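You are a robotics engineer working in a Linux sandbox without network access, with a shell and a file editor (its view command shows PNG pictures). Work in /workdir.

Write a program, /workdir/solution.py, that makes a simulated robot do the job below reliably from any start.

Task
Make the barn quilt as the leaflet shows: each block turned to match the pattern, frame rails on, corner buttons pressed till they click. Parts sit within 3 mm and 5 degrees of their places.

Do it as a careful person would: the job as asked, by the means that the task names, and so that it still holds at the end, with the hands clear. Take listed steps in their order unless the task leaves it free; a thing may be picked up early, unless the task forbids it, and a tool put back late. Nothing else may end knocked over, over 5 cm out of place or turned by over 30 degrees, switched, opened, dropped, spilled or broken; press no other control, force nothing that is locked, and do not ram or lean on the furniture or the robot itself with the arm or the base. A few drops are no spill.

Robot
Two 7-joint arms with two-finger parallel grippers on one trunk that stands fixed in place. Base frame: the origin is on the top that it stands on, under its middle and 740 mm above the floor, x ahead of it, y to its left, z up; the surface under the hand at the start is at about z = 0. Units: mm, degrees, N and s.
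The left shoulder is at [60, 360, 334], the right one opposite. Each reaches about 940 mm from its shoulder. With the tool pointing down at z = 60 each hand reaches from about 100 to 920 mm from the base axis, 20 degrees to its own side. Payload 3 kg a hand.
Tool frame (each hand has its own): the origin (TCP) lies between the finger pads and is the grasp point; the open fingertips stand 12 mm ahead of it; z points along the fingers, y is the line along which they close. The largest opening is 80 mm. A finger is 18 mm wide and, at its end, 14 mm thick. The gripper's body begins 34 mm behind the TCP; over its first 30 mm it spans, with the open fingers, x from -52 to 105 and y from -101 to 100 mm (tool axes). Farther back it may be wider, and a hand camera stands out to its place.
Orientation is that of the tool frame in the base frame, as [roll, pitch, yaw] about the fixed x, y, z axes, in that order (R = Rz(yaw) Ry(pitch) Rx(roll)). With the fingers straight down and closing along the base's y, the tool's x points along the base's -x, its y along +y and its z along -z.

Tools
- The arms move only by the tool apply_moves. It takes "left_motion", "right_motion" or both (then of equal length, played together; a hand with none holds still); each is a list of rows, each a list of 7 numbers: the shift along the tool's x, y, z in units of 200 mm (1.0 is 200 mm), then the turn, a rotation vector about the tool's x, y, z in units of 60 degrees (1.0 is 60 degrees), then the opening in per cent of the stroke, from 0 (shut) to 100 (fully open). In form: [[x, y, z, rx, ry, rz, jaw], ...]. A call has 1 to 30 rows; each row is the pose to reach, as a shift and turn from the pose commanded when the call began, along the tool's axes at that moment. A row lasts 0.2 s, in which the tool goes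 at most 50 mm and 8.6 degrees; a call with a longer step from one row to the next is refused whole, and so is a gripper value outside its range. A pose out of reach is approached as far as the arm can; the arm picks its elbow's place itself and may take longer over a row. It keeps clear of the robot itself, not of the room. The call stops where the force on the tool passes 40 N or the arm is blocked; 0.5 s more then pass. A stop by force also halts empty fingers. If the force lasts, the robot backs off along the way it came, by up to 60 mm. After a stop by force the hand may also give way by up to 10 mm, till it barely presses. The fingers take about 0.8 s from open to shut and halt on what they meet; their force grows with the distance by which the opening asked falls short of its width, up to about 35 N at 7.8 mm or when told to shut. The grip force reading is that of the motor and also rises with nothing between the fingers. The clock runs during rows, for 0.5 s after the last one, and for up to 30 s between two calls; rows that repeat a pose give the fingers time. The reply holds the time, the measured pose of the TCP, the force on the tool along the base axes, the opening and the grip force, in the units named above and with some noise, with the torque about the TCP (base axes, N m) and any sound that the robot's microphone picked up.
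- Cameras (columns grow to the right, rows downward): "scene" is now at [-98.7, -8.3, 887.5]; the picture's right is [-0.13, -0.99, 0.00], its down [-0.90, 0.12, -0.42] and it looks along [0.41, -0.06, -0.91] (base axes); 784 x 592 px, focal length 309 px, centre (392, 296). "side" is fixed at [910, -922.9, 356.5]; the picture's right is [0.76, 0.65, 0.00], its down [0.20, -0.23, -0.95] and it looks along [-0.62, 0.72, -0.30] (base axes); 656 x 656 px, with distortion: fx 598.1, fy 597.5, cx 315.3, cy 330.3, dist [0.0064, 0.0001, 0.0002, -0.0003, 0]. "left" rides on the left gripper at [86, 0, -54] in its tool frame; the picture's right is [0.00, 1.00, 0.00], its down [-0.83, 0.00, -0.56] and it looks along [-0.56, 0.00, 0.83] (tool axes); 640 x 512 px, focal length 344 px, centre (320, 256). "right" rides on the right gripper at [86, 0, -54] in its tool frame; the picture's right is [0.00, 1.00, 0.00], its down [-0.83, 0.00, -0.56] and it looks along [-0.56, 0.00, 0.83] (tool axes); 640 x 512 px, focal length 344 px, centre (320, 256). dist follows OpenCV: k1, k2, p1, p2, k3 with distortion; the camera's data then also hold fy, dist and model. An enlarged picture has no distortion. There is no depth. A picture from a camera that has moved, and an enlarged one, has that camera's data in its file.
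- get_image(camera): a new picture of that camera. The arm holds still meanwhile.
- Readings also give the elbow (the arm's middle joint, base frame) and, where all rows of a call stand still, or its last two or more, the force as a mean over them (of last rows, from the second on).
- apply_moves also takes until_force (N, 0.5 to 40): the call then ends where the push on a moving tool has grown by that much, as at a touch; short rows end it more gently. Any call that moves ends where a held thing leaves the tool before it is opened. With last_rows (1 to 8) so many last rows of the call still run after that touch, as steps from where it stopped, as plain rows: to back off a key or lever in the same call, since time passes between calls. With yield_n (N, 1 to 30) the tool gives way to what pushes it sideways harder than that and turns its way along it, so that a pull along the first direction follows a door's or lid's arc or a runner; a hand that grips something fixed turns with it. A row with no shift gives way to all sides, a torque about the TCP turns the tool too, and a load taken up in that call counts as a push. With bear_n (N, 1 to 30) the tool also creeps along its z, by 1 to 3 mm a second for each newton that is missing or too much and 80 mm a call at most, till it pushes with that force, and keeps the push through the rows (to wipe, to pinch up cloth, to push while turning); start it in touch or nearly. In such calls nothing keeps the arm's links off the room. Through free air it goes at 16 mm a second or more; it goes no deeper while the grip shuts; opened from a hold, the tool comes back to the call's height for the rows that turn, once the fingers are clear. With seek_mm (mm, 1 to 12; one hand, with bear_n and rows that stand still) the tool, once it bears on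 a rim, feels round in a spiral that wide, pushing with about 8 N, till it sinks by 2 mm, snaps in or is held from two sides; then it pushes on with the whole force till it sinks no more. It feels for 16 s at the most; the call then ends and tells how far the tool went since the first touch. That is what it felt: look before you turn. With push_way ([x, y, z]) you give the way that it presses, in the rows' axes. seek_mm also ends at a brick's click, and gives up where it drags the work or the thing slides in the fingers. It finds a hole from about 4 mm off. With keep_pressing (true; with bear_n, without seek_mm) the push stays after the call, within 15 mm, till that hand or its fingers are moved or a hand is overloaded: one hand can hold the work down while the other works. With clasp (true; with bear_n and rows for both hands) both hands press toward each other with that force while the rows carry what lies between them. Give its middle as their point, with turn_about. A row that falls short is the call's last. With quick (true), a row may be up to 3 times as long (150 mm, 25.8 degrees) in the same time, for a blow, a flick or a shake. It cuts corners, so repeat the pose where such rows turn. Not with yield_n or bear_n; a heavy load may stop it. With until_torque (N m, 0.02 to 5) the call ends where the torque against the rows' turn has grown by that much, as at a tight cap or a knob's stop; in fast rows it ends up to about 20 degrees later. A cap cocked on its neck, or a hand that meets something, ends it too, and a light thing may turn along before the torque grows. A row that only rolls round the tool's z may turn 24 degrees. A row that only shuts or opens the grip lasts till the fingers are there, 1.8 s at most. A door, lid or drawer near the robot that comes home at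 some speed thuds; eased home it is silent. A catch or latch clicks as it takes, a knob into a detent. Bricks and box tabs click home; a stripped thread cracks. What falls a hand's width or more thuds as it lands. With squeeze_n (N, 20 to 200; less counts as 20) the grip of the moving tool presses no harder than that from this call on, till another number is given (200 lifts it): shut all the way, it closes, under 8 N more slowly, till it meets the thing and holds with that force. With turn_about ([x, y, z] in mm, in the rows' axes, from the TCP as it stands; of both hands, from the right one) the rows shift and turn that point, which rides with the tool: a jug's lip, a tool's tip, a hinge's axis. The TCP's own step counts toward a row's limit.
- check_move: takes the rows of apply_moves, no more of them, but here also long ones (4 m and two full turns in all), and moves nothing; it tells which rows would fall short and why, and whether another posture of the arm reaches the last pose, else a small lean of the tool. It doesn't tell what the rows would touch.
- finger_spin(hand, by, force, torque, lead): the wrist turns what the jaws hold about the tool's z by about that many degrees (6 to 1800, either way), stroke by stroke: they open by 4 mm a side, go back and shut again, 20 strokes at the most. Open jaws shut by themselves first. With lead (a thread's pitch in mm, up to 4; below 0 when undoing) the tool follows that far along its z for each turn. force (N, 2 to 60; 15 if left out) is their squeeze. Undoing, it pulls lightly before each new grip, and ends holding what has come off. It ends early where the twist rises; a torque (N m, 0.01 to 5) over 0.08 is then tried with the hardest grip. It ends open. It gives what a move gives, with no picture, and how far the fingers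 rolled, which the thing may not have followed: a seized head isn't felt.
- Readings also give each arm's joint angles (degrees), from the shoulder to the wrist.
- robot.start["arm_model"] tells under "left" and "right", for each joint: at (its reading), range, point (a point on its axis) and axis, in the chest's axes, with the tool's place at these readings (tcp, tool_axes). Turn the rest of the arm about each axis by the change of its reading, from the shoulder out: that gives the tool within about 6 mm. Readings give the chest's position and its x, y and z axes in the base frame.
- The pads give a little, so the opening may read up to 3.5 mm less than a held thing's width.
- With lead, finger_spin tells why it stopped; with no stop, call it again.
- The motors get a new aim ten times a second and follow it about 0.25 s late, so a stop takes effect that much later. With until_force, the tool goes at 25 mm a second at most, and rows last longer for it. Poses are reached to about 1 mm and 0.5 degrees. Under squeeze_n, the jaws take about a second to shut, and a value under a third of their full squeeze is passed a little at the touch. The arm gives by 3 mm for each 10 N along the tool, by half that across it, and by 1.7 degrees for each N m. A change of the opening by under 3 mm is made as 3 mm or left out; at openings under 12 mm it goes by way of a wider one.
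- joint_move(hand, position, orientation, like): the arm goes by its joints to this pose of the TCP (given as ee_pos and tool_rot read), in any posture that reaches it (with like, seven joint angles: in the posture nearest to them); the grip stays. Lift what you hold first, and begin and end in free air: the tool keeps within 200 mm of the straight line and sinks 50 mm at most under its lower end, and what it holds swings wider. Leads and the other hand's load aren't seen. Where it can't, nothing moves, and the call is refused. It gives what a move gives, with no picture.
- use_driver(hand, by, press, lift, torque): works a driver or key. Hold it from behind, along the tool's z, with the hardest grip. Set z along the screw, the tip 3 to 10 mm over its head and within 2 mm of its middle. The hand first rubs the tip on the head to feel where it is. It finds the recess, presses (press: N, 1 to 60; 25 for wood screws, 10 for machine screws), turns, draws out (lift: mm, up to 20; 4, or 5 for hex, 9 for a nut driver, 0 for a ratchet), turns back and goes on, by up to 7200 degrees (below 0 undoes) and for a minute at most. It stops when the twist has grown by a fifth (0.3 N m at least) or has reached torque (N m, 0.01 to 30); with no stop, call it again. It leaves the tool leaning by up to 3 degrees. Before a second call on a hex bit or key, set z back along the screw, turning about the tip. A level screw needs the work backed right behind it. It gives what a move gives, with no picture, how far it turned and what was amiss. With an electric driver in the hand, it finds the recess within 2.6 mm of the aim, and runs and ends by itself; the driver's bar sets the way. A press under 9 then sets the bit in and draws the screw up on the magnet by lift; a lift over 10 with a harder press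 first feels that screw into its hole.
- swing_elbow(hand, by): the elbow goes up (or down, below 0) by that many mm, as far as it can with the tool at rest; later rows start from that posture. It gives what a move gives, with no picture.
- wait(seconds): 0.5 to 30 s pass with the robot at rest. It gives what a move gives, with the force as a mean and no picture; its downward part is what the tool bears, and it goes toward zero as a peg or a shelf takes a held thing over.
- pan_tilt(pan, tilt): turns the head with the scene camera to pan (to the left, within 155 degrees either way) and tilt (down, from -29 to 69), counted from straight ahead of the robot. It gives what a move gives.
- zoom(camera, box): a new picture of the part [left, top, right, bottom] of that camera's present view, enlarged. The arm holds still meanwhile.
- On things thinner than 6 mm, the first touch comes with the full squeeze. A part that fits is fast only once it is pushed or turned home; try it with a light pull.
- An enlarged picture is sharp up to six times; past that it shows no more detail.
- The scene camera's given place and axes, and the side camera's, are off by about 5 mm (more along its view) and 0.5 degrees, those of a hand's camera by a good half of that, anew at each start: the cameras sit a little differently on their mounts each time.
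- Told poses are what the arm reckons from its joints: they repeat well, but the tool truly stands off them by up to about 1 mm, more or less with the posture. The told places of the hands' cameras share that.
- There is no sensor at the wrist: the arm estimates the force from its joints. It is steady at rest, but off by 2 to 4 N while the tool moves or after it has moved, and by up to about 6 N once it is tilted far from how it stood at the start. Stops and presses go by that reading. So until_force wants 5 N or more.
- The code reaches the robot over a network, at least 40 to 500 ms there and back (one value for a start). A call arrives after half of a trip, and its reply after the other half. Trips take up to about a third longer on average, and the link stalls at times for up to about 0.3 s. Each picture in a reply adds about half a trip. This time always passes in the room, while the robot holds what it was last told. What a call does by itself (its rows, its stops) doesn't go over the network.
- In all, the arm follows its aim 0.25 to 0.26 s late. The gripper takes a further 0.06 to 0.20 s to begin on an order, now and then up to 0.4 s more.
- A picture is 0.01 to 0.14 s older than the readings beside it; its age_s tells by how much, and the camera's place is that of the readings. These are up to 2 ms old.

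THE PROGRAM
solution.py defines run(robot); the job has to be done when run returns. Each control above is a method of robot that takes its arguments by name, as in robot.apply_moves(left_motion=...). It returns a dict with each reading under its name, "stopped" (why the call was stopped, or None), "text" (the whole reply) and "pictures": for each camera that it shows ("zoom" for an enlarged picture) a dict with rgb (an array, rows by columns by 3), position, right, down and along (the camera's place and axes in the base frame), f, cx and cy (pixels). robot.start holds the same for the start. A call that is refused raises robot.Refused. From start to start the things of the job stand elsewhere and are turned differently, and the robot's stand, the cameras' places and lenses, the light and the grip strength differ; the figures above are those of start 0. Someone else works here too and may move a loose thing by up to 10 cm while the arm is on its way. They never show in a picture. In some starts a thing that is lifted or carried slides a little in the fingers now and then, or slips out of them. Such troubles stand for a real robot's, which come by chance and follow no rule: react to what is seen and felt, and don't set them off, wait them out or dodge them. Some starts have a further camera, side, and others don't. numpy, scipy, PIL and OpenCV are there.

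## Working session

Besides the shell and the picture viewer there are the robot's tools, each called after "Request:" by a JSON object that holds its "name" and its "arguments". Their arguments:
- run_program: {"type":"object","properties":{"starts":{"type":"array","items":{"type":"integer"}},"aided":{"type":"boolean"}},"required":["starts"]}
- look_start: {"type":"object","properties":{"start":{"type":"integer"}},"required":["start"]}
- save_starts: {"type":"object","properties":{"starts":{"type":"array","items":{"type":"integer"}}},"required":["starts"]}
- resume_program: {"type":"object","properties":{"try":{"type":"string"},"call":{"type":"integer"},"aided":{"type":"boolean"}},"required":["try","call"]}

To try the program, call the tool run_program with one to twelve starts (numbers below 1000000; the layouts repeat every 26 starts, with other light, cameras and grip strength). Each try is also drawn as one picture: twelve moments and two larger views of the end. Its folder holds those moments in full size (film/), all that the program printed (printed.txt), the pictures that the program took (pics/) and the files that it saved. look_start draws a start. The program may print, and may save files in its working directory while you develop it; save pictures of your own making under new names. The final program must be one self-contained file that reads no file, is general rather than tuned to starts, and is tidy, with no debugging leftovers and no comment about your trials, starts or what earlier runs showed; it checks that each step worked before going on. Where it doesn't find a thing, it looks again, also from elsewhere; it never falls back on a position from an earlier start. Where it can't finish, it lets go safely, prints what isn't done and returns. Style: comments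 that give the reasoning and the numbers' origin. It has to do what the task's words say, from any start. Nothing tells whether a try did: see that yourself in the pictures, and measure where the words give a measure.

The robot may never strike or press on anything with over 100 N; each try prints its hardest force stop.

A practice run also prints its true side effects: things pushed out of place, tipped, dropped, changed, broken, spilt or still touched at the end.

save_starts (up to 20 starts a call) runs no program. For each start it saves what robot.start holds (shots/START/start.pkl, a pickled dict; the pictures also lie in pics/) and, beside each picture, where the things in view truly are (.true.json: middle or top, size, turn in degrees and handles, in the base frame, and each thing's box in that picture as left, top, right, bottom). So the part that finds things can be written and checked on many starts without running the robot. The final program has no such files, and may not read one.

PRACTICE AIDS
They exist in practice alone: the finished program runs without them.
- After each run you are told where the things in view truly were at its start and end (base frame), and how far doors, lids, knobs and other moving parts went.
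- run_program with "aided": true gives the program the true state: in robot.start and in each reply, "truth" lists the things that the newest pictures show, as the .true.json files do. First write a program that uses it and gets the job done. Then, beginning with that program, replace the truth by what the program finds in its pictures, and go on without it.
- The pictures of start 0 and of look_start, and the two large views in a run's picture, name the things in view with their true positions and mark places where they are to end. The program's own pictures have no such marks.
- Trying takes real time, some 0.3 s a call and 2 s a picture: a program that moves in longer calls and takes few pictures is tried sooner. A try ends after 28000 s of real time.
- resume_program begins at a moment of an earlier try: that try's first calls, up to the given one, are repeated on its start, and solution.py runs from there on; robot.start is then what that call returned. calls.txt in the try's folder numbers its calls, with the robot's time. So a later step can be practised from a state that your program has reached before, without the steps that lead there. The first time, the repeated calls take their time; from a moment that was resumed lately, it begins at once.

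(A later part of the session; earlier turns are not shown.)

```bash
cd /workdir; cat src/g_rig.py src/h_map.py
```

```text
# --------------------------------------------------------------------------------- the robot

ROW_UNITS = np.repeat([200.0, np.radians(60)], 3)
# A move by the joints has to stay near the straight line, so long ones are cut into such pieces.
JOINT_STRIDE = np.array([65, 45, 65, 55, 110, 110, 330])


class Rig:
    """The robot's controls and its latest readings, in the terms of this program."""

    def __init__(self, robot):
        self.robot, self.reading = robot, robot.start
        self.cameras = {name: Camera() for name in ("scene", "left", "right")}
        self.openings = {hand: self.width(hand) for hand in SHOULDERS}
        self.refused = {hand: [] for hand in SHOULDERS}      # poses that the robot would not take

    def posture(self, hand):
        return np.array(self.reading[hand + "_joint angles"]) * SIGNS[hand] + ZEROS[hand]

    def tool(self, hand):
        angles = self.reading[hand + "_tool_rot"]
        return pose(self.reading[hand + "_ee_pos"], Rotation.from_euler("xyz", angles, degrees=True).as_matrix())

    def width(self, hand):
        return self.reading[hand + "_width"]

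    def call(self, control, **arguments):
        try:
            self.reading = control(**arguments)
        except self.robot.Refused as refusal:
            raise Setback(f"the robot refused: {refusal}") from None

    def rows(self, hand, poses):
        back, jaw = inverse(self.tool(hand)), float(np.clip(100 * self.openings[hand] / STROKE, 0, 100))
        return {hand + "_motion": [(step_of(back @ T) / ROW_UNITS).tolist() + [jaw] for T in poses]}

    def move(self, hand, waypoints, opening=None, stride=40.0):
        """Straight through the waypoints, in calls that turn the hand by less than half a turn."""
        if opening is not None:
            self.openings[hand] = opening
        while len(waypoints):
            poses = along(self.tool(hand), waypoints, stride)
            poses, waypoints = poses[:22], poses[22:]
            self.call(self.robot.apply_moves, **self.rows(hand, poses))
            self.check_slip()
            tool = self.tool(hand)
            if self.reading["stopped"] or np.linalg.norm(tool[:3, 3] - poses[-1][:3, 3]) > 6 or angle_between(tool, poses[-1]) > 4:
                self.refused[hand] += [min(poses, key=lambda T: pose_distance(T, tool)), poses[-1]]
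                raise Setback(f"the {hand} hand fell short of its aim: {self.reading['stopped'] or 'out of reach'}")

    def check_slip(self):
        if "left the tool" in (self.reading["stopped"] or ""):
            raise Setback("a part has slipped out of the fingers")

    def feel(self, hand, goal, force, stride):
        """Go to a goal unless the push grows by so much on the way; tells whether it did.  The
        arm stops 0.25 s late and gives 3 mm for 10 N, so a touch overshoots by 4 N a mm of stride."""
        poses = between(self.tool(hand), goal, stride)
        for first in range(0, len(poses), 30):
            self.call(self.robot.apply_moves, **self.rows(hand, poses[first:first + 30]), until_force=force)
            self.check_slip()
            if self.reading["stopped"]:
                return True
        return False

    def seek(self, hand):
        """Bear straight down with 8 N and feel in a spiral of 5 mm for a way to sink."""
        tool = self.tool(hand)
        self.call(self.robot.apply_moves, **self.rows(hand, [tool] * 3), bear_n=8, seek_mm=5, push_way=(-tool[2, :3]).tolist())

    def heard_click(self):
        return bool(re.search("heard:.*(snap|click)", self.reading["text"]))

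    def jaws(self, hand, opening):
        self.openings[hand] = opening
        self.call(self.robot.apply_moves, **self.rows(hand, [self.tool(hand)]))
        return self.width(hand)

    def confirm(self, hand, poses):
        """Have the robot's own control try a way in thought; it knows its limits best."""
        poses = poses[:2] + poses[2:-1][::1 + len(poses) // 27] + poses[-1:]
        short = re.search(r"fall short: rows? (\d+)", self.robot.check_move(**self.rows(hand, poses))["text"])
        if short:
            self.refused[hand].append(poses[min(int(short[1]), len(poses)) - 1])
            raise Setback(f"the {hand} arm can't go the planned way")

    def swing(self, hand, route):
        """Move by the joints through the postures of a route."""
        for goal in route:
            start = self.posture(hand)
            pieces = int((np.abs(goal - start) / JOINT_STRIDE).max()) + 1
            for k in range(pieces):
                self.joint_move(hand, start + (goal - start) * (k + 1) / pieces)

    def joint_move(self, hand, q, halvings=2):
        T = tool_at(hand, q)
        try:
            self.call(self.robot.joint_move, hand=hand, position=T[:3, 3].tolist(), like=((q - ZEROS[hand]) * SIGNS[hand]).tolist(),
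                      orientation=Rotation.from_matrix(T[:3, :3]).as_euler("xyz", degrees=True).tolist())
        except Setback:
            if not halvings:
                self.refused[hand].append(T)
                raise
            self.joint_move(hand, (self.posture(hand) + q) / 2, halvings - 1)
            self.joint_move(hand, q, halvings - 1)
        if self.reading["stopped"] or apart(hand, self.posture(hand), q) > 80:
            self.refused[hand].append(self.tool(hand) if self.reading["stopped"] else T)
            raise Setback(f"the {hand} arm did not come to its posture")

    def view(self, picture, name):
        view = View(picture, self.cameras[name])
        hide_robot(view, {hand: self.posture(hand) for hand in SHOULDERS}, name)
        if name in SHOULDERS:
            hide_fingers(view, self.width(name))
        return view

    def look(self, name):
        """A picture from rest: an arm creeps on by half a millimetre after its move has ended."""
        self.call(self.robot.wait, seconds=0.5)
        return self.view(self.robot.get_image(camera=name)["pictures"][name], name)

    def zoom(self, whole, point, radius):
        """The part of the head camera's view that shows the table within radius of a point."""
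        local = whole.local(point)
        size = np.array(whole.labels.shape[::-1])
        half = np.minimum(radius * whole.focal / local[2] * size / size[1], size / 2)
        middle = np.clip(whole.pixels(local), half, size - half)
        box = [int(value) for value in np.r_[middle - half, middle + half]]
        return self.view(self.robot.zoom(camera="scene", box=box)["pictures"]["zoom"], "scene")


# ----------------------------------------------------------------------------------- the map

SIGHT = 330.0      # a hand camera is trusted this far over the table
CLOSE_UP = 0.8     # mm to a pixel: from 275 mm or less, a part is measured well enough to grip it


def colour_share(view, kind, T, colours):
    """The share of a part's visible top that shows these colours; NaN if little of it is in view."""
    labels = view.labels_at(apply(T, kind.top))
    seen = labels != UNSEEN
    return (labels == colours)[seen].mean() if seen.mean() > 0.3 else np.nan


class Map:
    """What is known of the table: the board, the loose parts and where it was seen to be bare."""

    def __init__(self, room):
        self.room, self.board, self.parts = room, Board(np.eye(4)), []
        self.nodes, self.inside = grid_over(room.area(20), 10.0)
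        self.surface = np.full(self.inside.shape, UNSEEN)
        self.stale = False      # set when the map has proved wrong

    def board_solids(self):
        return [apply(self.board.T, solid) for solid in self.board.solids()]

    def ground(self, without=()):
        return Ground(self.board_solids() + [part.corners() for part in self.parts if part not in without])

    def strays(self):
        return [part for part in self.parts if part.astray()]

    def loose(self, kind):
        """The parts of a kind that lie flat on the table with nothing on them."""
        return [part for part in self.parts if part.kind is kind and not any(part.meets(stray) for stray in self.strays())]

    def lacks(self, kind):
        return sum(part.kind is kind for part in self.parts) < len(self.board.open_places(kind))

    def area_near(self, point, radius):
        size, area = cv2.intersectConvexConvex(footprint(self.room.area(15)), footprint(circle(radius, 0) + point))
        return area[:, 0].astype(float) if size > 1000 else self.room.area(15)

    def hide_fixtures(self, view):
        view.hide(apply(self.room.leaflet, LEAFLET_SOLID))

    def survey(self, views):
        """Make the map anew from the head's whole view and enlarged pieces of it.  The pose of
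        the board is kept if they agree with it, since a hand camera measures it better."""
        board, room = self.board, self.room
        fits = [find_board(view, board, room.area(90)) for view in views]
        best = max(filter(None, fits), key=lambda fit: fit.count * fit.share, default=None)
        if best and gap(best.T, board.T) > 4:
            board.T = levelled(best.T)
        elif not best and (not board.seated() or (views[0].labels_at(apply(board.T, BOARD_FACE)) == TABLE).sum() > 8):
            raise Setback("the board is not to be seen")
        self.parts, room.clutter = self.strays(), room.clutter[:0]
        for view in views[1:]:
            self.observe(view, 1500)
        room.find_clutter(views[0].without(self.board_solids() + [part.corners() for part in self.parts if not part.kind.round]))
        self.parts = [part for part in self.parts if room.clearance(part.T[None, :3, 3])[0] > -15]
        self.stale = False

    def track_board(self, view):
        """Measure the board anew if the view shows it.  Gives the fit, with its height, or None."""
        board = self.board
        labels = view.labels_at(apply(board.T, BOARD_FACE))
        if (labels != UNSEEN).sum() < 8 or gap(view.T, board.T) > SIGHT:
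            return None
        fit = Fit([view], board.T, board.pieces(view), doubt([4, 4, 1], [0.2, 0.2, 2]))
        if fit.visible < 30 and (labels == TABLE).sum() < 4:
            return None
        if fit.share < 0.5 or (view.labels_at(apply(fit.T, BOARD_FACE)) == TABLE).sum() > 2:
            fit = find_board(view, board, self.area_near(board.T[:3, 3], 160))
            if not fit or fit.share < 0.5:
                if (labels == TABLE).sum() > 3:
                    self.stale = True
                    raise Setback("the board is not where it was")
                return None
        if fit.spread[:2].max() > 1.5:
            return None
        board.T = levelled(fit.T)
        return fit

    def observe(self, view, radius):
        """Enter the loose parts that a view shows within radius of the camera, and forget those
        in whose place it shows the table.  Gives the parts that it showed."""
        near = self.inside & (np.linalg.norm(self.nodes[..., :2] - view.T[:2, 3], axis=-1) < radius)
        labels = view.labels_at(self.nodes)
        self.surface = np.where(near & (labels != UNSEEN), labels, self.surface)
        self.parts = [part for part in self.parts if not colour_share(view, part.kind, part.T, TABLE) > 0.6]
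        area, shown = self.area_near(view.T[:3, 3], radius), []
        rest = view.without(self.board_solids() + [stray.corners() for stray in self.strays()])
        for kind in STEPS:
            if kind is BUTTON:      # the white patches of the blocks must not pass for buttons
                rest = rest.without([part.corners() for part in self.parts if part.kind.patch is not None])
            for T in find_parts(rest, kind, area):
                part = Part(kind, T, np.linalg.norm(T[:3, 3] - view.T[:3, 3]) / view.focal)
                if not any(part.meets(other) for other in shown) and self.room.clearance(T[None, :3, 3])[0] > -15:
                    shown.append(self.enter(part))
        return shown

    def enter(self, part):
        """A part that is found again keeps its identity, and the sharper of two like measures."""
        met = [other for other in self.parts if part.meets(other) and not other.astray()]
        same = next((other for other in met if other.kind is part.kind and gap(other.T, part.T) < 30), None)
        self.parts = [other for other in self.parts if other is same or other not in met]
        if same is None:
            self.parts.append(part)
            return part
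        if part.blur < 1.3 * same.blur or gap(part.T, same.T) > 6 * part.blur:
            same.T, same.blur = part.kind.nearest_turn(part.T, same.T), part.blur
        return same

    def free_spots(self, part, hand, shunned):
        """Goals for setting a part aside: bare table, clear of everything by a finger's room,
        where the arm that builds (hand) has easy reach; those near the part come first."""
        bare = np.uint8(self.inside & (self.surface == TABLE))
        for points in [apply(self.board.T, SLAB), *shunned] + [other.corners() for other in self.parts]:
            cv2.fillConvexPoly(bare, np.int32(np.rint((footprint(points) - self.nodes[0, 0, :2]) / 10)), 0)
        elbow_room = 10 * cv2.distanceTransform(np.pad(bare, 1), cv2.DIST_L2, 5)[1:-1, 1:-1]
        spots = self.nodes[elbow_room > np.hypot(*part.kind.half) + 35]
        radius = np.linalg.norm(spots[:, :2] - SHOULDERS[hand], axis=1)
        spots = spots[(radius > 310) & (radius < 660) & (self.room.clearance(spots + [0, 0, 100]) > 125)]
        chosen = []
        for spot in spots[np.argsort(np.linalg.norm(spots - part.T[:3, 3], axis=1))]:
            if len(chosen) < 12 and all(np.linalg.norm(spot - other) > 55 for other in chosen):
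                chosen.append(spot)
        return [(flat(*spot[:2], yaw_of(part.T) + spin) @ rest, gap(shift(*spot), part.T) / 100 + abs(spin) / 60 + cost, None)
                for spot in chosen for spin in (0, 50, -50, 100, -100, 150, -150) for rest, cost in part.rests()]

    def news(self, view, kind):
        return with_news(view, kind, self.parts + self.board.seated())

    def add_found(self, part):
        if not part.astray():
            part.T = levelled(part.T)
        self.parts.append(part)

    def odd_spots(self, views, kind):
        """Where views from the head show the colours of a kind that no known part accounts for."""
        nodes, inside = grid_over(self.room.area(10), 4.0)
        nodes = nodes + [0, 0, 15]
        odd = np.any([self.news(view, kind).labels_at(nodes) >= NEW for view in views], 0)
        _, patches, sizes, _ = cv2.connectedComponentsWithStats(opened(odd & inside & (self.room.clearance(nodes) > -15), 3))
        return [nodes[patches == k].mean(0) for k in 1 + np.argsort(-sizes[1:, cv2.CC_STAT_AREA])]

    def blind_spot(self, near):
        """The middle of a patch of table, big enough for a part, that no picture has shown; or None."""
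        blind = self.inside & (self.surface == UNSEEN) & (self.room.clearance(self.nodes + [0, 0, 15]) > 0)
        blind &= ball_gaps(self.nodes, BASE_CENTRES, BASE_RADII) > 10
        spots = self.nodes[opened(blind, 3) > 0]
        return spots[np.linalg.norm(spots - near, axis=1).argmin()] if len(spots) else None

    def give_up_on(self, spot):
        self.surface[(np.linalg.norm(self.nodes - spot, axis=-1) < 60) & (self.surface == UNSEEN)] = WOOD
```

```bash
cd /workdir; sed -n 1,330p src/i_job.py
```

```text
# ------------------------------------------------------------------- getting about and looking

# Folded postures to wait in; the first joint is chosen for the table at hand.
FOLDS = np.array([(0, -55, 0, -150, 0, 95, 20), (0, -10, 0, -125, 0, 115, 0)], float)


class Scout:
    """Moves the empty hands and keeps the map.  One arm works at a time; the other is parked."""

    def __init__(self, robot):
        self.rig, self.map = Rig(robot), None
        self.parking = {}
        self.main = None      # the hand that builds

    def say(self, text):
        print(f"{self.rig.reading['time_s']:.0f} s: {text}")

    def motion(self, hand):
        """The arm's freedom with the other one parked, or as it stands if it has no parking yet."""
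        other = self.parking.get(OTHER[hand], self.rig.posture(OTHER[hand]))
        return Motion(hand, self.map.room, other, self.rig.refused[hand])

    def rise(self, hand):
        """Bring a hand that is near the table up into free air."""
        rig = self.rig
        tool = rig.tool(hand)
        lowest = apply(tool, EMPTY_HAND)[:, 2].min()
        if lowest < FREE_AIR + 10:
            lift = max(self.map.ground().top + 5 - lowest, 0)
            way = self.motion(hand).way_out(rig.posture(hand), tool, finger_points(rig.width(hand))[::2], lift)
            rig.move(hand, way[0] if way else [shift(z=lift) @ tool])
        if rig.openings[hand] > AJAR:
            rig.jaws(hand, AJAR)

    def travel(self, hand, q):
        rig = self.rig
        if apart(hand, rig.posture(hand), q) > 8:
            self.park(OTHER[hand])
            self.rise(hand)
            route = self.motion(hand).route(rig.posture(hand), q)
            if route is None:
                rig.refused[hand].append(tool_at(hand, q))
                raise Setback(f"there is no way for the {hand} arm")
            rig.swing(hand, route)

    def park(self, hand):
        if apart(hand, self.rig.posture(hand), self.parking[hand]) > 80:
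            self.rise(hand)
            route = self.motion(hand).route(self.rig.posture(hand), self.parking[hand])
            if route is None:
                raise Setback(f"there is no way for the {hand} arm")
            self.rig.swing(hand, route)

    def choose_parking(self, hand):
        """Park where the arm neither hides the table from the head camera nor stands over it."""
        rig, room = self.rig, self.map.room
        spots = apply(room.table, lattice(np.linspace(-0.7, 0.6, 12), np.linspace(-0.8, 0.8, 20), [0]) * [*room.half, 0])
        rays = room.eye + np.linspace(0.1, 1, 20)[:, None] * (spots - room.eye)[:, None]
        columns = spots[:, None] + lattice([0], [0], (300, 400, 500, 600))

        def cost(q):
            balls = ball_centres(link_frames(hand, q))
            return ((ball_gaps(rays, balls, BALL_RADIUS).min(1) < 0).mean() + abs(q[0] - rig.posture(hand)[0]) / 4000
                    + (ball_gaps(columns, balls, BALL_RADIUS).min(1) < 100).mean())

        options = np.array([fold + [azimuth, *[0] * 6] for fold in FOLDS for azimuth in range(-150, 151, 25)])
        options = options[self.motion(hand).in_free_air(options).min(1) > 25]
        for q in sorted(options, key=cost):
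            route = self.motion(hand).route(rig.posture(hand), q)
            if route:
                rig.swing(hand, route)
                self.parking[hand] = q
                return
        self.parking[hand] = rig.posture(hand)

    def hand_view(self, hand):
        view = self.rig.look(hand)
        self.map.hide_fixtures(view)
        return view

    def look(self, hand):
        """Update the map from a hand camera; gives the things that it showed."""
        view = self.hand_view(hand)
        fit = self.map.track_board(view)
        return self.map.observe(view, SIGHT) + [self.map.board] * bool(fit)

    def views_round(self, hand, point, distance, tilts):
        """Views of a point from three sides, as far apart as may be; none if it is out of reach."""
        stands = self.motion(hand).viewpoints(point, distance, tilts)[:16]
        trio = max(itertools.combinations(stands, 3), default=(), key=lambda trio: sum(
            min(abs(wrap(a[1] - b[1])), 100) ** 0.5 for a, b in itertools.combinations(trio, 2)))
        views = []
        for q, _ in sorted(trio, key=lambda stand: stand[0][6]):
            self.travel(hand, q)
            views.append(self.hand_view(hand))
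        return views

    def calibrate(self, hand):
        """Find a hand camera's true mount from views of the board, if the hand gets there."""
        camera, board = self.rig.cameras[hand], self.map.board
        views = [] if camera.calibrated else self.views_round(hand, board.T[:3, 3] + [0, 0, STUD_TOP], 215, (10, 30))
        if views and not calibrate(camera, views, board):
            self.map.stale = True
            raise Setback(f"the {hand} camera did not find the board")

    def head_views(self):
        """The whole table from the head, then six enlarged pieces of it, with the arms parked."""
        room = self.map.room
        for hand in SHOULDERS:
            self.park(hand)
        whole = self.rig.look("scene")
        middles = apply(room.table, lattice((-0.4, 0.35), (-0.57, 0, 0.57), [0]) * [*room.half, 0])
        views = [whole] + [self.rig.zoom(whole, middle, 290) for middle in middles]
        for view in views:
            self.map.hide_fixtures(view)
        return views

    def prepare(self):
        """Clear the view, map the table and calibrate the cameras against the board."""
        rig = self.rig
        if self.map is None:
            self.map = Map(Room(rig.look("scene")))
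        for hand in SHOULDERS:
            if hand not in self.parking:      # the hands may start beside the top of the leaflet
                rig.move(hand, [shift(z=max(LEAFLET_TOP + 110 - rig.tool(hand)[2, 3], 1)) @ rig.tool(hand)], opening=AJAR)
                self.choose_parking(hand)
        x, y = self.map.room.table[:2, 3]
        rig.call(rig.robot.pan_tilt, pan=float(np.degrees(np.arctan2(y, x + 100))), tilt=66)
        views = self.head_views()
        self.map.survey(views)
        from_head = self.map.board.T
        main = min(SHOULDERS, key=lambda hand: gap(shift(*SHOULDERS[hand]), from_head))
        self.calibrate(main)
        # The head camera's error of up to 10 mm is much the same all over the table.
        error = self.map.board.T[:3, 3] - from_head[:3, 3]
        if np.linalg.norm(error) < 18:
            rig.cameras["scene"].mount[:3, 3] += error @ views[0].told[:3, :3]
            self.map.survey(views)
        self.main = main

    def hands_for(self, point):
        """The hands in the order in which to send them to a point; the builder has a head start."""
        return sorted(SHOULDERS, key=lambda hand: np.linalg.norm(point[:2] - SHOULDERS[hand]) - 200 * (hand == self.main))

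    def find_near(self, kind, point):
        """Look closely for a part that is not on the map, however it lies; tells whether one is there."""
        point = np.r_[point[:2], 15]
        for hand in self.hands_for(point):
            self.calibrate(hand)
            views = self.views_round(hand, point, STRAY_SIGHT, (-8, 10, 30))      # slanting views tell heights best
            if views:
                for view in views:
                    self.map.track_board(view)
                T = find_stray([self.map.news(view, kind) for view in views], kind, self.map.area_near(point, 150), self.map.ground())
                print("stray", kind.name, T is not None and (T[:3, 3], lean_of(T), yaw_of(T)))
                if T is not None:
                    self.map.add_found(Part(kind, T, STRAY_SIGHT / views[0].focal))
                for view in views:
                    self.map.observe(view, SIGHT)
                return T is not None
        return False

    def search(self, kind):
        """Look until every part of a kind is accounted for: from the head, then with a hand at
        whatever has its colours and wherever the head can't see."""
        views = self.head_views()
        self.map.survey(views)
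        for spot in self.map.odd_spots(views[1:], kind)[:4]:
            if self.map.lacks(kind):
                self.find_near(kind, spot)
        for _ in range(12):
            spot = self.map.blind_spot(self.map.board.T[:3, 3])
            if spot is None or not self.map.lacks(kind):
                break
            self.map.give_up_on(spot)
            for hand in self.hands_for(spot):
                stands = [q for q, _ in self.motion(hand).viewpoints(spot, 260)[:8]]
                if stands:
                    self.travel(hand, min(stands, key=lambda q: effort(q, self.rig.posture(hand))))
                    self.look(hand)
                    break


# --------------------------------------------------------------------- taking and setting down

OVER_QUILT = QUILT_TOP + 3      # the last look at a held part has its underside this high


class Handler(Scout):
    """Takes things and sets them down, and checks each stage of that."""

    def __init__(self, robot):
        super().__init__(robot)
        self.holding = None      # the plan whose thing the fingers have closed on
        self.in_doubt = None     # the part that has left the map and is not yet known to be down

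    def take(self, make_plan):
        """Go to the thing of a plan, measure it from near by and grip it.  make_plan gives the
        best plan for what is known at the time.  Gives the plan that was followed, or None."""
        rig, plan = self.rig, make_plan()
        if plan is None:
            return None
        hand = plan.hand
        self.calibrate(hand)
        for _ in range(3):
            self.travel(hand, plan.entry)
            self.look(hand)
            plan = make_plan()
            if plan is None:
                return None
            if apart(hand, plan.entry, rig.posture(hand)) < 25:
                break
        else:
            self.travel(hand, plan.entry)
        thing, before = plan.thing, plan.thing.T
        rig.jaws(hand, plan.opening)
        rig.move(hand, [shift(z=HOVER) @ before @ plan.grasp])
        # Someone may have moved it meanwhile, so it is measured once more just before the grip.
        there = thing in self.look(hand) or thing in self.map.parts and thing.blur < CLOSE_UP
        if not there or gap(thing.T, before) > 10 or angle_between(thing.T, before) > 8:
            raise Setback("the thing is not where it was")
        grip = thing.T @ plan.grasp
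        if self.map.ground([thing]).headroom(grip, hand_points(plan.opening - 3)) < -1:
            raise Setback("there is no room for the fingers")
        rig.confirm(hand, [grip] + plan.way)
        if gap(rig.tool(hand), grip) > 1.5:
            rig.move(hand, [shift(z=HOVER) @ grip])
        if thing in self.map.parts:
            self.map.parts.remove(thing)
            self.in_doubt = thing
        if rig.feel(hand, grip, 8, 4.0):
            rig.refused[hand].append(grip)
            raise Setback("the fingers met something on the way down")
        self.holding = plan
        rig.jaws(hand, 0)
        self.check_grip()
        return plan

    def gripping(self):
        """The pads give, so the opening may read up to 3.5 mm under the width of what is held."""
        return -4 < self.rig.width(self.holding.hand) - self.holding.width < 2

    def check_grip(self):
        if not self.gripping():
            raise Setback("the fingers don't hold what they should")

    def held_pose(self):
        return self.rig.tool(self.holding.hand) @ inverse(self.holding.grasp)

    def measure_held(self):
        """Correct the grasp to what the hand camera shows; gives the board's fit in the same
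        picture, or None.  The pads fix a part across them; between them it can slide and pitch."""
        plan = self.holding
        kind, view, guess = plan.thing.kind, self.rig.look(plan.hand), self.held_pose()
        self.check_grip()
        axes = np.kron(np.eye(2), turn(2, heading(plan.grasp))[:3, :3])
        fit, slid = (Fit([view], guess, kind.pieces, axes @ prior @ axes.T, spans) for prior, spans in (
            (doubt([1, 1, 0.7], [0.5, 0.3, 0.5]), (2.5, 1.5)), (doubt([4, 1, 4], [0.7, 4, 0.7]), (9, 4, 1.5))))
        print("held counts", fit.count, slid.count, fit.visible, step_of(inverse(fit.T) @ slid.T) * [1, 1, 1, 57, 57, 57])
        if slid.count > 1.15 * fit.count + 2:      # stray edges must not pass for a slide
            fit = slid
        if fit.share > 0.3:      # else it has no outline against its background, and touch must tell
            plan.grasp = inverse(fit.T) @ self.rig.tool(plan.hand)
        view.hide(apply(self.held_pose(), kind.corners * [1.06, 1.06, 1]))
        self.map.hide_fixtures(view)
        return self.map.track_board(view)

    def let_go(self, height):
        """Open by 5 mm a side, which the neighbours leave room for, and go up by so much."""
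        plan = self.holding
        if self.in_doubt:
            self.in_doubt.T = self.held_pose()
        self.rig.jaws(plan.hand, min(max(self.rig.width(plan.hand), plan.width - 1) + 11, STROKE))
        self.holding = None
        self.rig.move(plan.hand, [shift(z=height) @ self.rig.tool(plan.hand)])

    def way_to(self, goal):
        """A new way for the held part from where it is, or None."""
        plan, hand = self.holding, self.holding.hand
        found = carry_way(self.motion(hand), self.map.ground(), self.rig.posture(hand),
                          Part(plan.thing.kind, self.held_pose()), plan.width, plan.grasp, goal)
        return found and found[0]

    def carry(self, way):
        """Follow a way up to where it goes straight down."""
        last = min(k for k, T in enumerate(way) if gap(T, way[-1]) < 0.5 and angle_between(T, way[-1]) < 0.5)
        self.rig.move(self.holding.hand, way[:last + 1], stride=20)
        self.check_grip()

    def set_aside(self, goal, way):
        rig, plan = self.rig, self.holding
        part = plan.thing
        self.carry(way)
        if not part.toppled():
            self.measure_held()
        end = goal @ plan.grasp
        end = shift(z=release_lift(self.map.ground(), end, plan.width)) @ end
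        rig.move(plan.hand, [shift(z=OVER_QUILT) @ end])
        rig.feel(plan.hand, end, 8, 2.5)
        self.check_grip()
        self.let_go(HOVER)
        if not part.astray():      # else it has yet to fall onto its face, and is looked for
            self.map.add_found(Part(part.kind, part.T, np.inf))
            self.in_doubt = None
        self.say(f"the {plan.hand} hand has set a {part.kind.name} aside")

    def put_down(self):
        """Bring a part that can't go where it was meant to onto the bare table, or else lower it
        where it is."""
        rig, plan = self.rig, self.holding
        part = Part(plan.thing.kind, self.held_pose())
        goals = [(plan.thing.T, 1.5, None)] + self.map.free_spots(part, self.main, ())
        for goal, _, _ in sorted(goals, key=lambda goal: goal[1])[:30] * (not plan.abandoned):
            way = self.way_to(goal)
            if way:
                plan.abandoned = True
                return self.set_aside(goal, way)
        rig.feel(plan.hand, shift(z=-part.corners()[:, 2].min()) @ rig.tool(plan.hand), 7, 2.5)
        self.let_go(HOVER)

    def line_up(self):
        """Bring the held part over its place, seen in the same picture as the part itself, so
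        that the errors of arm and camera cancel.  Gives the tool's pose for letting go."""
        rig, plan, board = self.rig, self.holding, self.map.board
        hand, kind, goal, height = plan.hand, plan.thing.kind, plan.goal, 0.0
        on_board = inverse(board.T) @ kind.nearest_turn(board.T @ plan.place.on_board, goal)
        for _ in range(7):
            fit = self.measure_held()
```

```bash
cd /workdir; sed -n 330,620p src/i_job.py
```

```text
            fit = self.measure_held()
            before, goal, height = goal, board.T @ on_board, fit.T[2, 3] if fit else height
            if gap(goal, before) > 12 or angle_between(goal, before) > 6:      # the board was moved
                way = self.way_to(goal)
                if way is None:
                    raise Setback("the place has gone out of reach")
                self.carry(way)
                continue
            above = shift(z=height + OVER_QUILT - BOARD_TOP) @ goal
            miss = np.abs(apply(self.held_pose(), kind.corners) - apply(above, kind.corners)).max(0)
            print("miss", miss, "grasp", plan.grasp[:3, 3], fit and (fit.share, fit.T[:3, 3], yaw_of(fit.T)))
            touched = miss.max() > 0.5 and rig.feel(hand, above @ plan.grasp, 8, 4.0)
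            if touched:      # the part hangs lower than it seemed to
                plan.grasp = shift(z=np.clip(self.held_pose()[2, 3] - QUILT_TOP, 0, 8)) @ plan.grasp
                rig.move(hand, [shift(z=6) @ rig.tool(hand)])
            elif miss[2] < 4 and miss[:2].max() < 1.5:
                return shift(z=height + release_lift(self.map.ground(), goal @ plan.grasp, plan.width)) @ goal @ plan.grasp
        raise Setback(f"the {kind.name} does not line up with its place")

    def entered(self, end):
        """Friction may stop a part on the chamfer of its stud or pin; let go, it slides on."""
        self.check_grip()
        below = QUILT_TOP - 3.5 if self.holding.thing.kind.round else STUD_TOP
        return self.held_pose()[2, 3] < below or self.rig.tool(self.holding.hand)[2, 3] < end[2, 3] + 2

    def lower_in(self):
        """Lower the held part into its place; where it catches on a rim, look again, then feel for it."""
        rig, hand = self.rig, self.holding.hand
        for by_feel in (False, True, True):
            end = self.line_up()
            above = rig.tool(hand)
            rig.feel(hand, end, 7, 1.5)
            print("down", self.held_pose()[2, 3], (end @ inverse(self.holding.grasp))[2, 3], rig.reading[hand + "_contact_force"])
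            if by_feel and not self.entered(end):
                rig.seek(hand)
                print("seek", rig.reading["text"][-300:])
                rig.move(hand, [shift(z=release_lift(self.map.ground(), rig.tool(hand), self.holding.width)) @ rig.tool(hand)])
            if self.entered(end):
                return
            rig.move(hand, [above])
        raise Setback(f"the {self.holding.thing.kind.name} does not go into its place")

    def press_home(self, hand, place):
        """Press with shut fingers on the part below them, ever harder until it is down or, if it
        is a button, clicks.  Their height tells whether it sits, and a picture which way round."""
        rig, kind, tips = self.rig, place.kind, finger_points(0)
        rig.jaws(hand, 0)
        start, seated = rig.tool(hand), BOARD_TOP + kind.height
        for force in (15, 25, 36) if kind.round else (9, 20):
            rig.feel(hand, shift(z=seated - 3 - 0.4 * force - apply(start, tips)[:, 2].min()) @ start, force, 1.2)
            height, clicked = apply(rig.tool(hand), tips)[:, 2].min() - seated, rig.heard_click()
            print("press", force, height, rig.reading[hand + "_contact_force"], clicked)
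            down = abs(height) < (3 if clicked else 1.5)
            if down and (clicked or not kind.round):
                break
        rig.move(hand, [start])
        self.rise(hand)
        view, place.filled = self.hand_view(hand), down
        self.map.track_board(view)
        share = colour_share(view, kind, self.map.board.T @ place.on_board, kind.top_colours)
        print("share", share)
        if not down or share < 0.75:
            place.filled = False
            raise Setback(f"the {kind.name} does not sit in its place")
        self.in_doubt = None
        self.say(f"a {kind.name} is in place")

    def fill(self):
        """Put the held part into its place."""
        plan = self.holding
        plan.place.pressed_again = False
        self.carry(plan.way)
        self.lower_in()
        top = self.held_pose()[2, 3] + plan.thing.kind.height
        self.let_go(top + 6 - apply(self.rig.tool(plan.hand), finger_points(0))[:, 2].min())
        self.press_home(plan.hand, plan.place)

    def press_in(self, hand, part):
        """A part that has dropped into a place only needs pressing; tells whether that was tried."""
        place = self.map.board.place_under(part)
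        if place is None or place.pressed_again:
            return False
        motion, fingers, top = self.motion(hand), finger_points(AJAR)[::2], part.corners()[:, 2].max()
        starts = np.array([grasp_pose(*part.T[:2, 3], top + 8, yaw, tilt) for tilt in (0, 15, 30) for yaw in range(0, 360, 20)])
        postures, costs = motion.solve(shift(z=BOARD_TOP + part.kind.height - top - 8) @ starts, fingers)
        for k in np.argsort(costs, kind="stable")[:min(8, np.isfinite(costs).sum())]:
            entry = motion.way_out(postures[k], starts[k], fingers)
            if entry:
                self.travel(hand, entry[1])
                self.map.parts.remove(part)
                self.in_doubt, place.pressed_again = part, True
                self.rig.move(hand, [shift(z=HOVER) @ starts[k]])
                if self.rig.feel(hand, starts[k], 8, 4.0):
                    raise Setback("the fingers met something on the way down")
                self.press_home(hand, place)
                return True
        return False

    def free_hands(self):
        if self.holding and self.in_doubt and self.gripping():
            self.put_down()
        if self.holding:
            self.let_go(HOVER)
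        for hand in SHOULDERS:
            self.rise(hand)

    def recover(self):
        """After a setback: free the hands, and bring the map up to date before anything else moves."""
        self.free_hands()
        if self.in_doubt:
            part = self.in_doubt
            found = self.find_near(part.kind, part.T[:3, 3])
            self.in_doubt = None
            if not found:
                self.search(part.kind)
        if self.map.stale:
            self.map.survey(self.head_views())


# ----------------------------------------------------------------------------------- the job

PATIENCE = 20      # steps in a row without a part placed; clearing the board's way takes up to 8


class Job(Handler):
    """Decides what to do next."""

    def __init__(self, robot):
        super().__init__(robot)
        self.board_goal = []      # where the board is to be slid, once that has been chosen
        self.idle = 0             # the steps since a part was last placed

    def plan(self, hand, parts, goals, aside):
        parts = [part for part in parts if part in self.map.parts]
        if not parts or not goals:
            return None
        ground = self.map.ground(parts if aside else ())
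        # Setting a part aside to grip it anew is better than straining; if that didn't help, anything goes.
        worst = 2.5 if self.idle < 2 else np.inf
        return plan_transfer(self.motion(hand), ground, parts, goals, aside, self.rig.posture(hand), worst)

    def place_one(self, hand, kind):
        board = self.map.board
        plan = self.take(lambda: self.plan(hand, self.map.loose(kind), [
            (board.T @ place.on_board @ T, 0, place) for place in board.open_places(kind) for T in kind.turns], False))
        if plan:
            self.fill()
        return bool(plan)

    def move_aside(self, hand, part, shunned=()):
        plan = self.take(lambda: self.plan(hand, [part], self.map.free_spots(part, self.main, shunned), True))
        if plan:
            self.set_aside(plan.goal, plan.way)
        return bool(plan)

    def sweep(self, goal):
        """What the board covers on its way to a goal, with 8 mm to spare, and the parts in it."""
        swept = apply(np.array([self.map.board.T, goal]), SLAB * 1.08).reshape(-1, 3)
        return swept, [part for part in self.map.parts if overlap(part.corners(), swept) > 0]

    def board_goals(self):
        """Poses of the board with every place in reach, those that mean the least work first."""
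        board, motion, options = self.map.board, self.motion(self.main), []
        for x, y, spin in lattice(*[np.arange(-180, 181, 15)] * 2, (0, 12, -12, 24, -24, 40, -40)):
            goal = shift(x, y) @ board.T @ turn(2, spin)
            if 300 < motion.polar(goal)[0] < 500:
                swept, in_way = self.sweep(goal)
                if self.map.room.clearance(swept).min() > 0:
                    options.append((np.hypot(x, y) + abs(spin) + 150 * len(in_way), len(options), goal))
        for _, _, goal in sorted(options):
            # The places have to stay in reach if the slide ends a few mm off its goal.
            if all(serves(motion, shift(*off) @ goal, board.places) for off in lattice((-3, 3), (-3, 3))):
                yield goal

    def make_room(self):
        """If some places are out of the arm's reach, take a step toward sliding the bare board
        to where none is: set aside a part in its way, or slide it.  Tells whether it did."""
        board = self.map.board
        if board.seated() or serves(self.motion(self.main), board.T, board.places):
            return False
        stuck = []
        for goal in itertools.islice(itertools.chain(self.board_goal, self.board_goals()), 25):
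            self.board_goal = [goal]
            swept, in_way = self.sweep(goal)
            if not in_way:
                if self.slide_board(goal):
                    return True
            elif not any(part in stuck for part in in_way):
                if any(self.move_aside(self.main, part, [swept]) for part in in_way):
                    return True
                stuck += in_way
        return False

    def slide_board(self, goal):
        hand, board = self.main, self.map.board
        plan = self.take(lambda: plan_slide(self.motion(hand), self.map.ground(), board, goal))
        if plan:
            self.map.stale = True
            self.rig.move(hand, plan.way, stride=15)
            board.T = levelled(self.held_pose())
            self.let_go(HOVER)
            self.rise(hand)
            self.map.stale, self.board_goal = board not in self.look(hand), []
            self.say("the board is slid into easy reach")
        return bool(plan)

    def clear_beside(self, part):
        """Set aside the nearest neighbour of a part that can be moved; tells whether one could."""
        others = [other for kind in STEPS for other in self.map.loose(kind) if other is not part and gap(other.T, part.T) < 130]
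        return any(self.move_aside(hand, other) for other in sorted(others, key=lambda other: gap(other.T, part.T))
                   for hand in self.hands_for(other.T[:3, 3]))

    def step(self, kind):
        """One step toward the next place of a kind, by the simplest means that has a plan."""
        for stray in self.map.strays():
            hands = self.hands_for(stray.T[:3, 3])
            if any(means(hand, stray) for means in (self.press_in, self.move_aside) for hand in hands) or self.clear_beside(stray):
                return
        if self.make_room():
            return
        if not self.map.loose(kind):
            self.search(kind)
            if not self.map.loose(kind):
                raise Setback(f"no {kind.name} is to be seen that lies free")
        for hand in (self.main, OTHER[self.main]):
            if self.place_one(hand, kind) or any(self.move_aside(hand, part) for part in self.map.loose(kind)):
                return
        if not any(self.clear_beside(part) for part in self.map.loose(kind)):
            self.map.stale = True
            raise Setback(f"no {kind.name} can be reached")

    def inspect(self):
        """With the arms parked, see from the head that every place shows its colours.  A part
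        that doesn't is looked at from near by, like one that fell."""
        for hand in SHOULDERS:
            self.park(hand)
        board = self.map.board
        view = self.rig.zoom(self.rig.look("scene"), board.T[:3, 3], 170)
        T = Fit([view], board.T, board.pieces(view), doubt([4, 4, 1], [0.2, 0.2, 1])).T
        shares = [colour_share(view, place.kind, T @ place.on_board, place.kind.top_colours) for place in board.places]
        print("inspect", np.round(shares, 2).tolist())
        for place, share in zip(board.places, shares):
            if share < 0.6:
                place.filled, self.in_doubt = False, Part(place.kind, board.T @ place.on_board)
                raise Setback(f"a {place.kind.name} does not look right")

    def to_do(self):
        """The kinds of the parts that are not in place, in the leaflet's order."""
        return [place.kind for place in (self.map.board if self.map else Board(np.eye(4))).open_places()]

    def build(self):
        """Tells whether the quilt was finished."""
        fewest = len(self.to_do())
        while self.idle < PATIENCE:
            try:
                if self.main is None:
                    self.prepare()
                self.recover()
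                if not self.to_do():
                    self.inspect()
                    return True
                self.step(self.to_do()[0])
            except Setback as setback:
                self.say(setback)
            self.idle = 0 if len(self.to_do()) < fewest else self.idle + 1
            fewest = min(fewest, len(self.to_do()))
        return False

    def withdraw(self):
        """Put down what is held and park the arms."""
        for _ in range(4 * bool(self.parking)):
            try:
                self.free_hands()
                for hand in self.parking:
                    self.park(hand)
                return
            except Setback as setback:
                self.say(setback)


def run(robot):
    job = Job(robot)
    if job.build():
        job.say("the quilt is finished")
    else:
        job.withdraw()
        to_do = job.to_do()
        job.say("not done: " + (", ".join(f"{to_do.count(kind)} x {kind.name}" for kind in STEPS if kind in to_do) or "the last check"))
```

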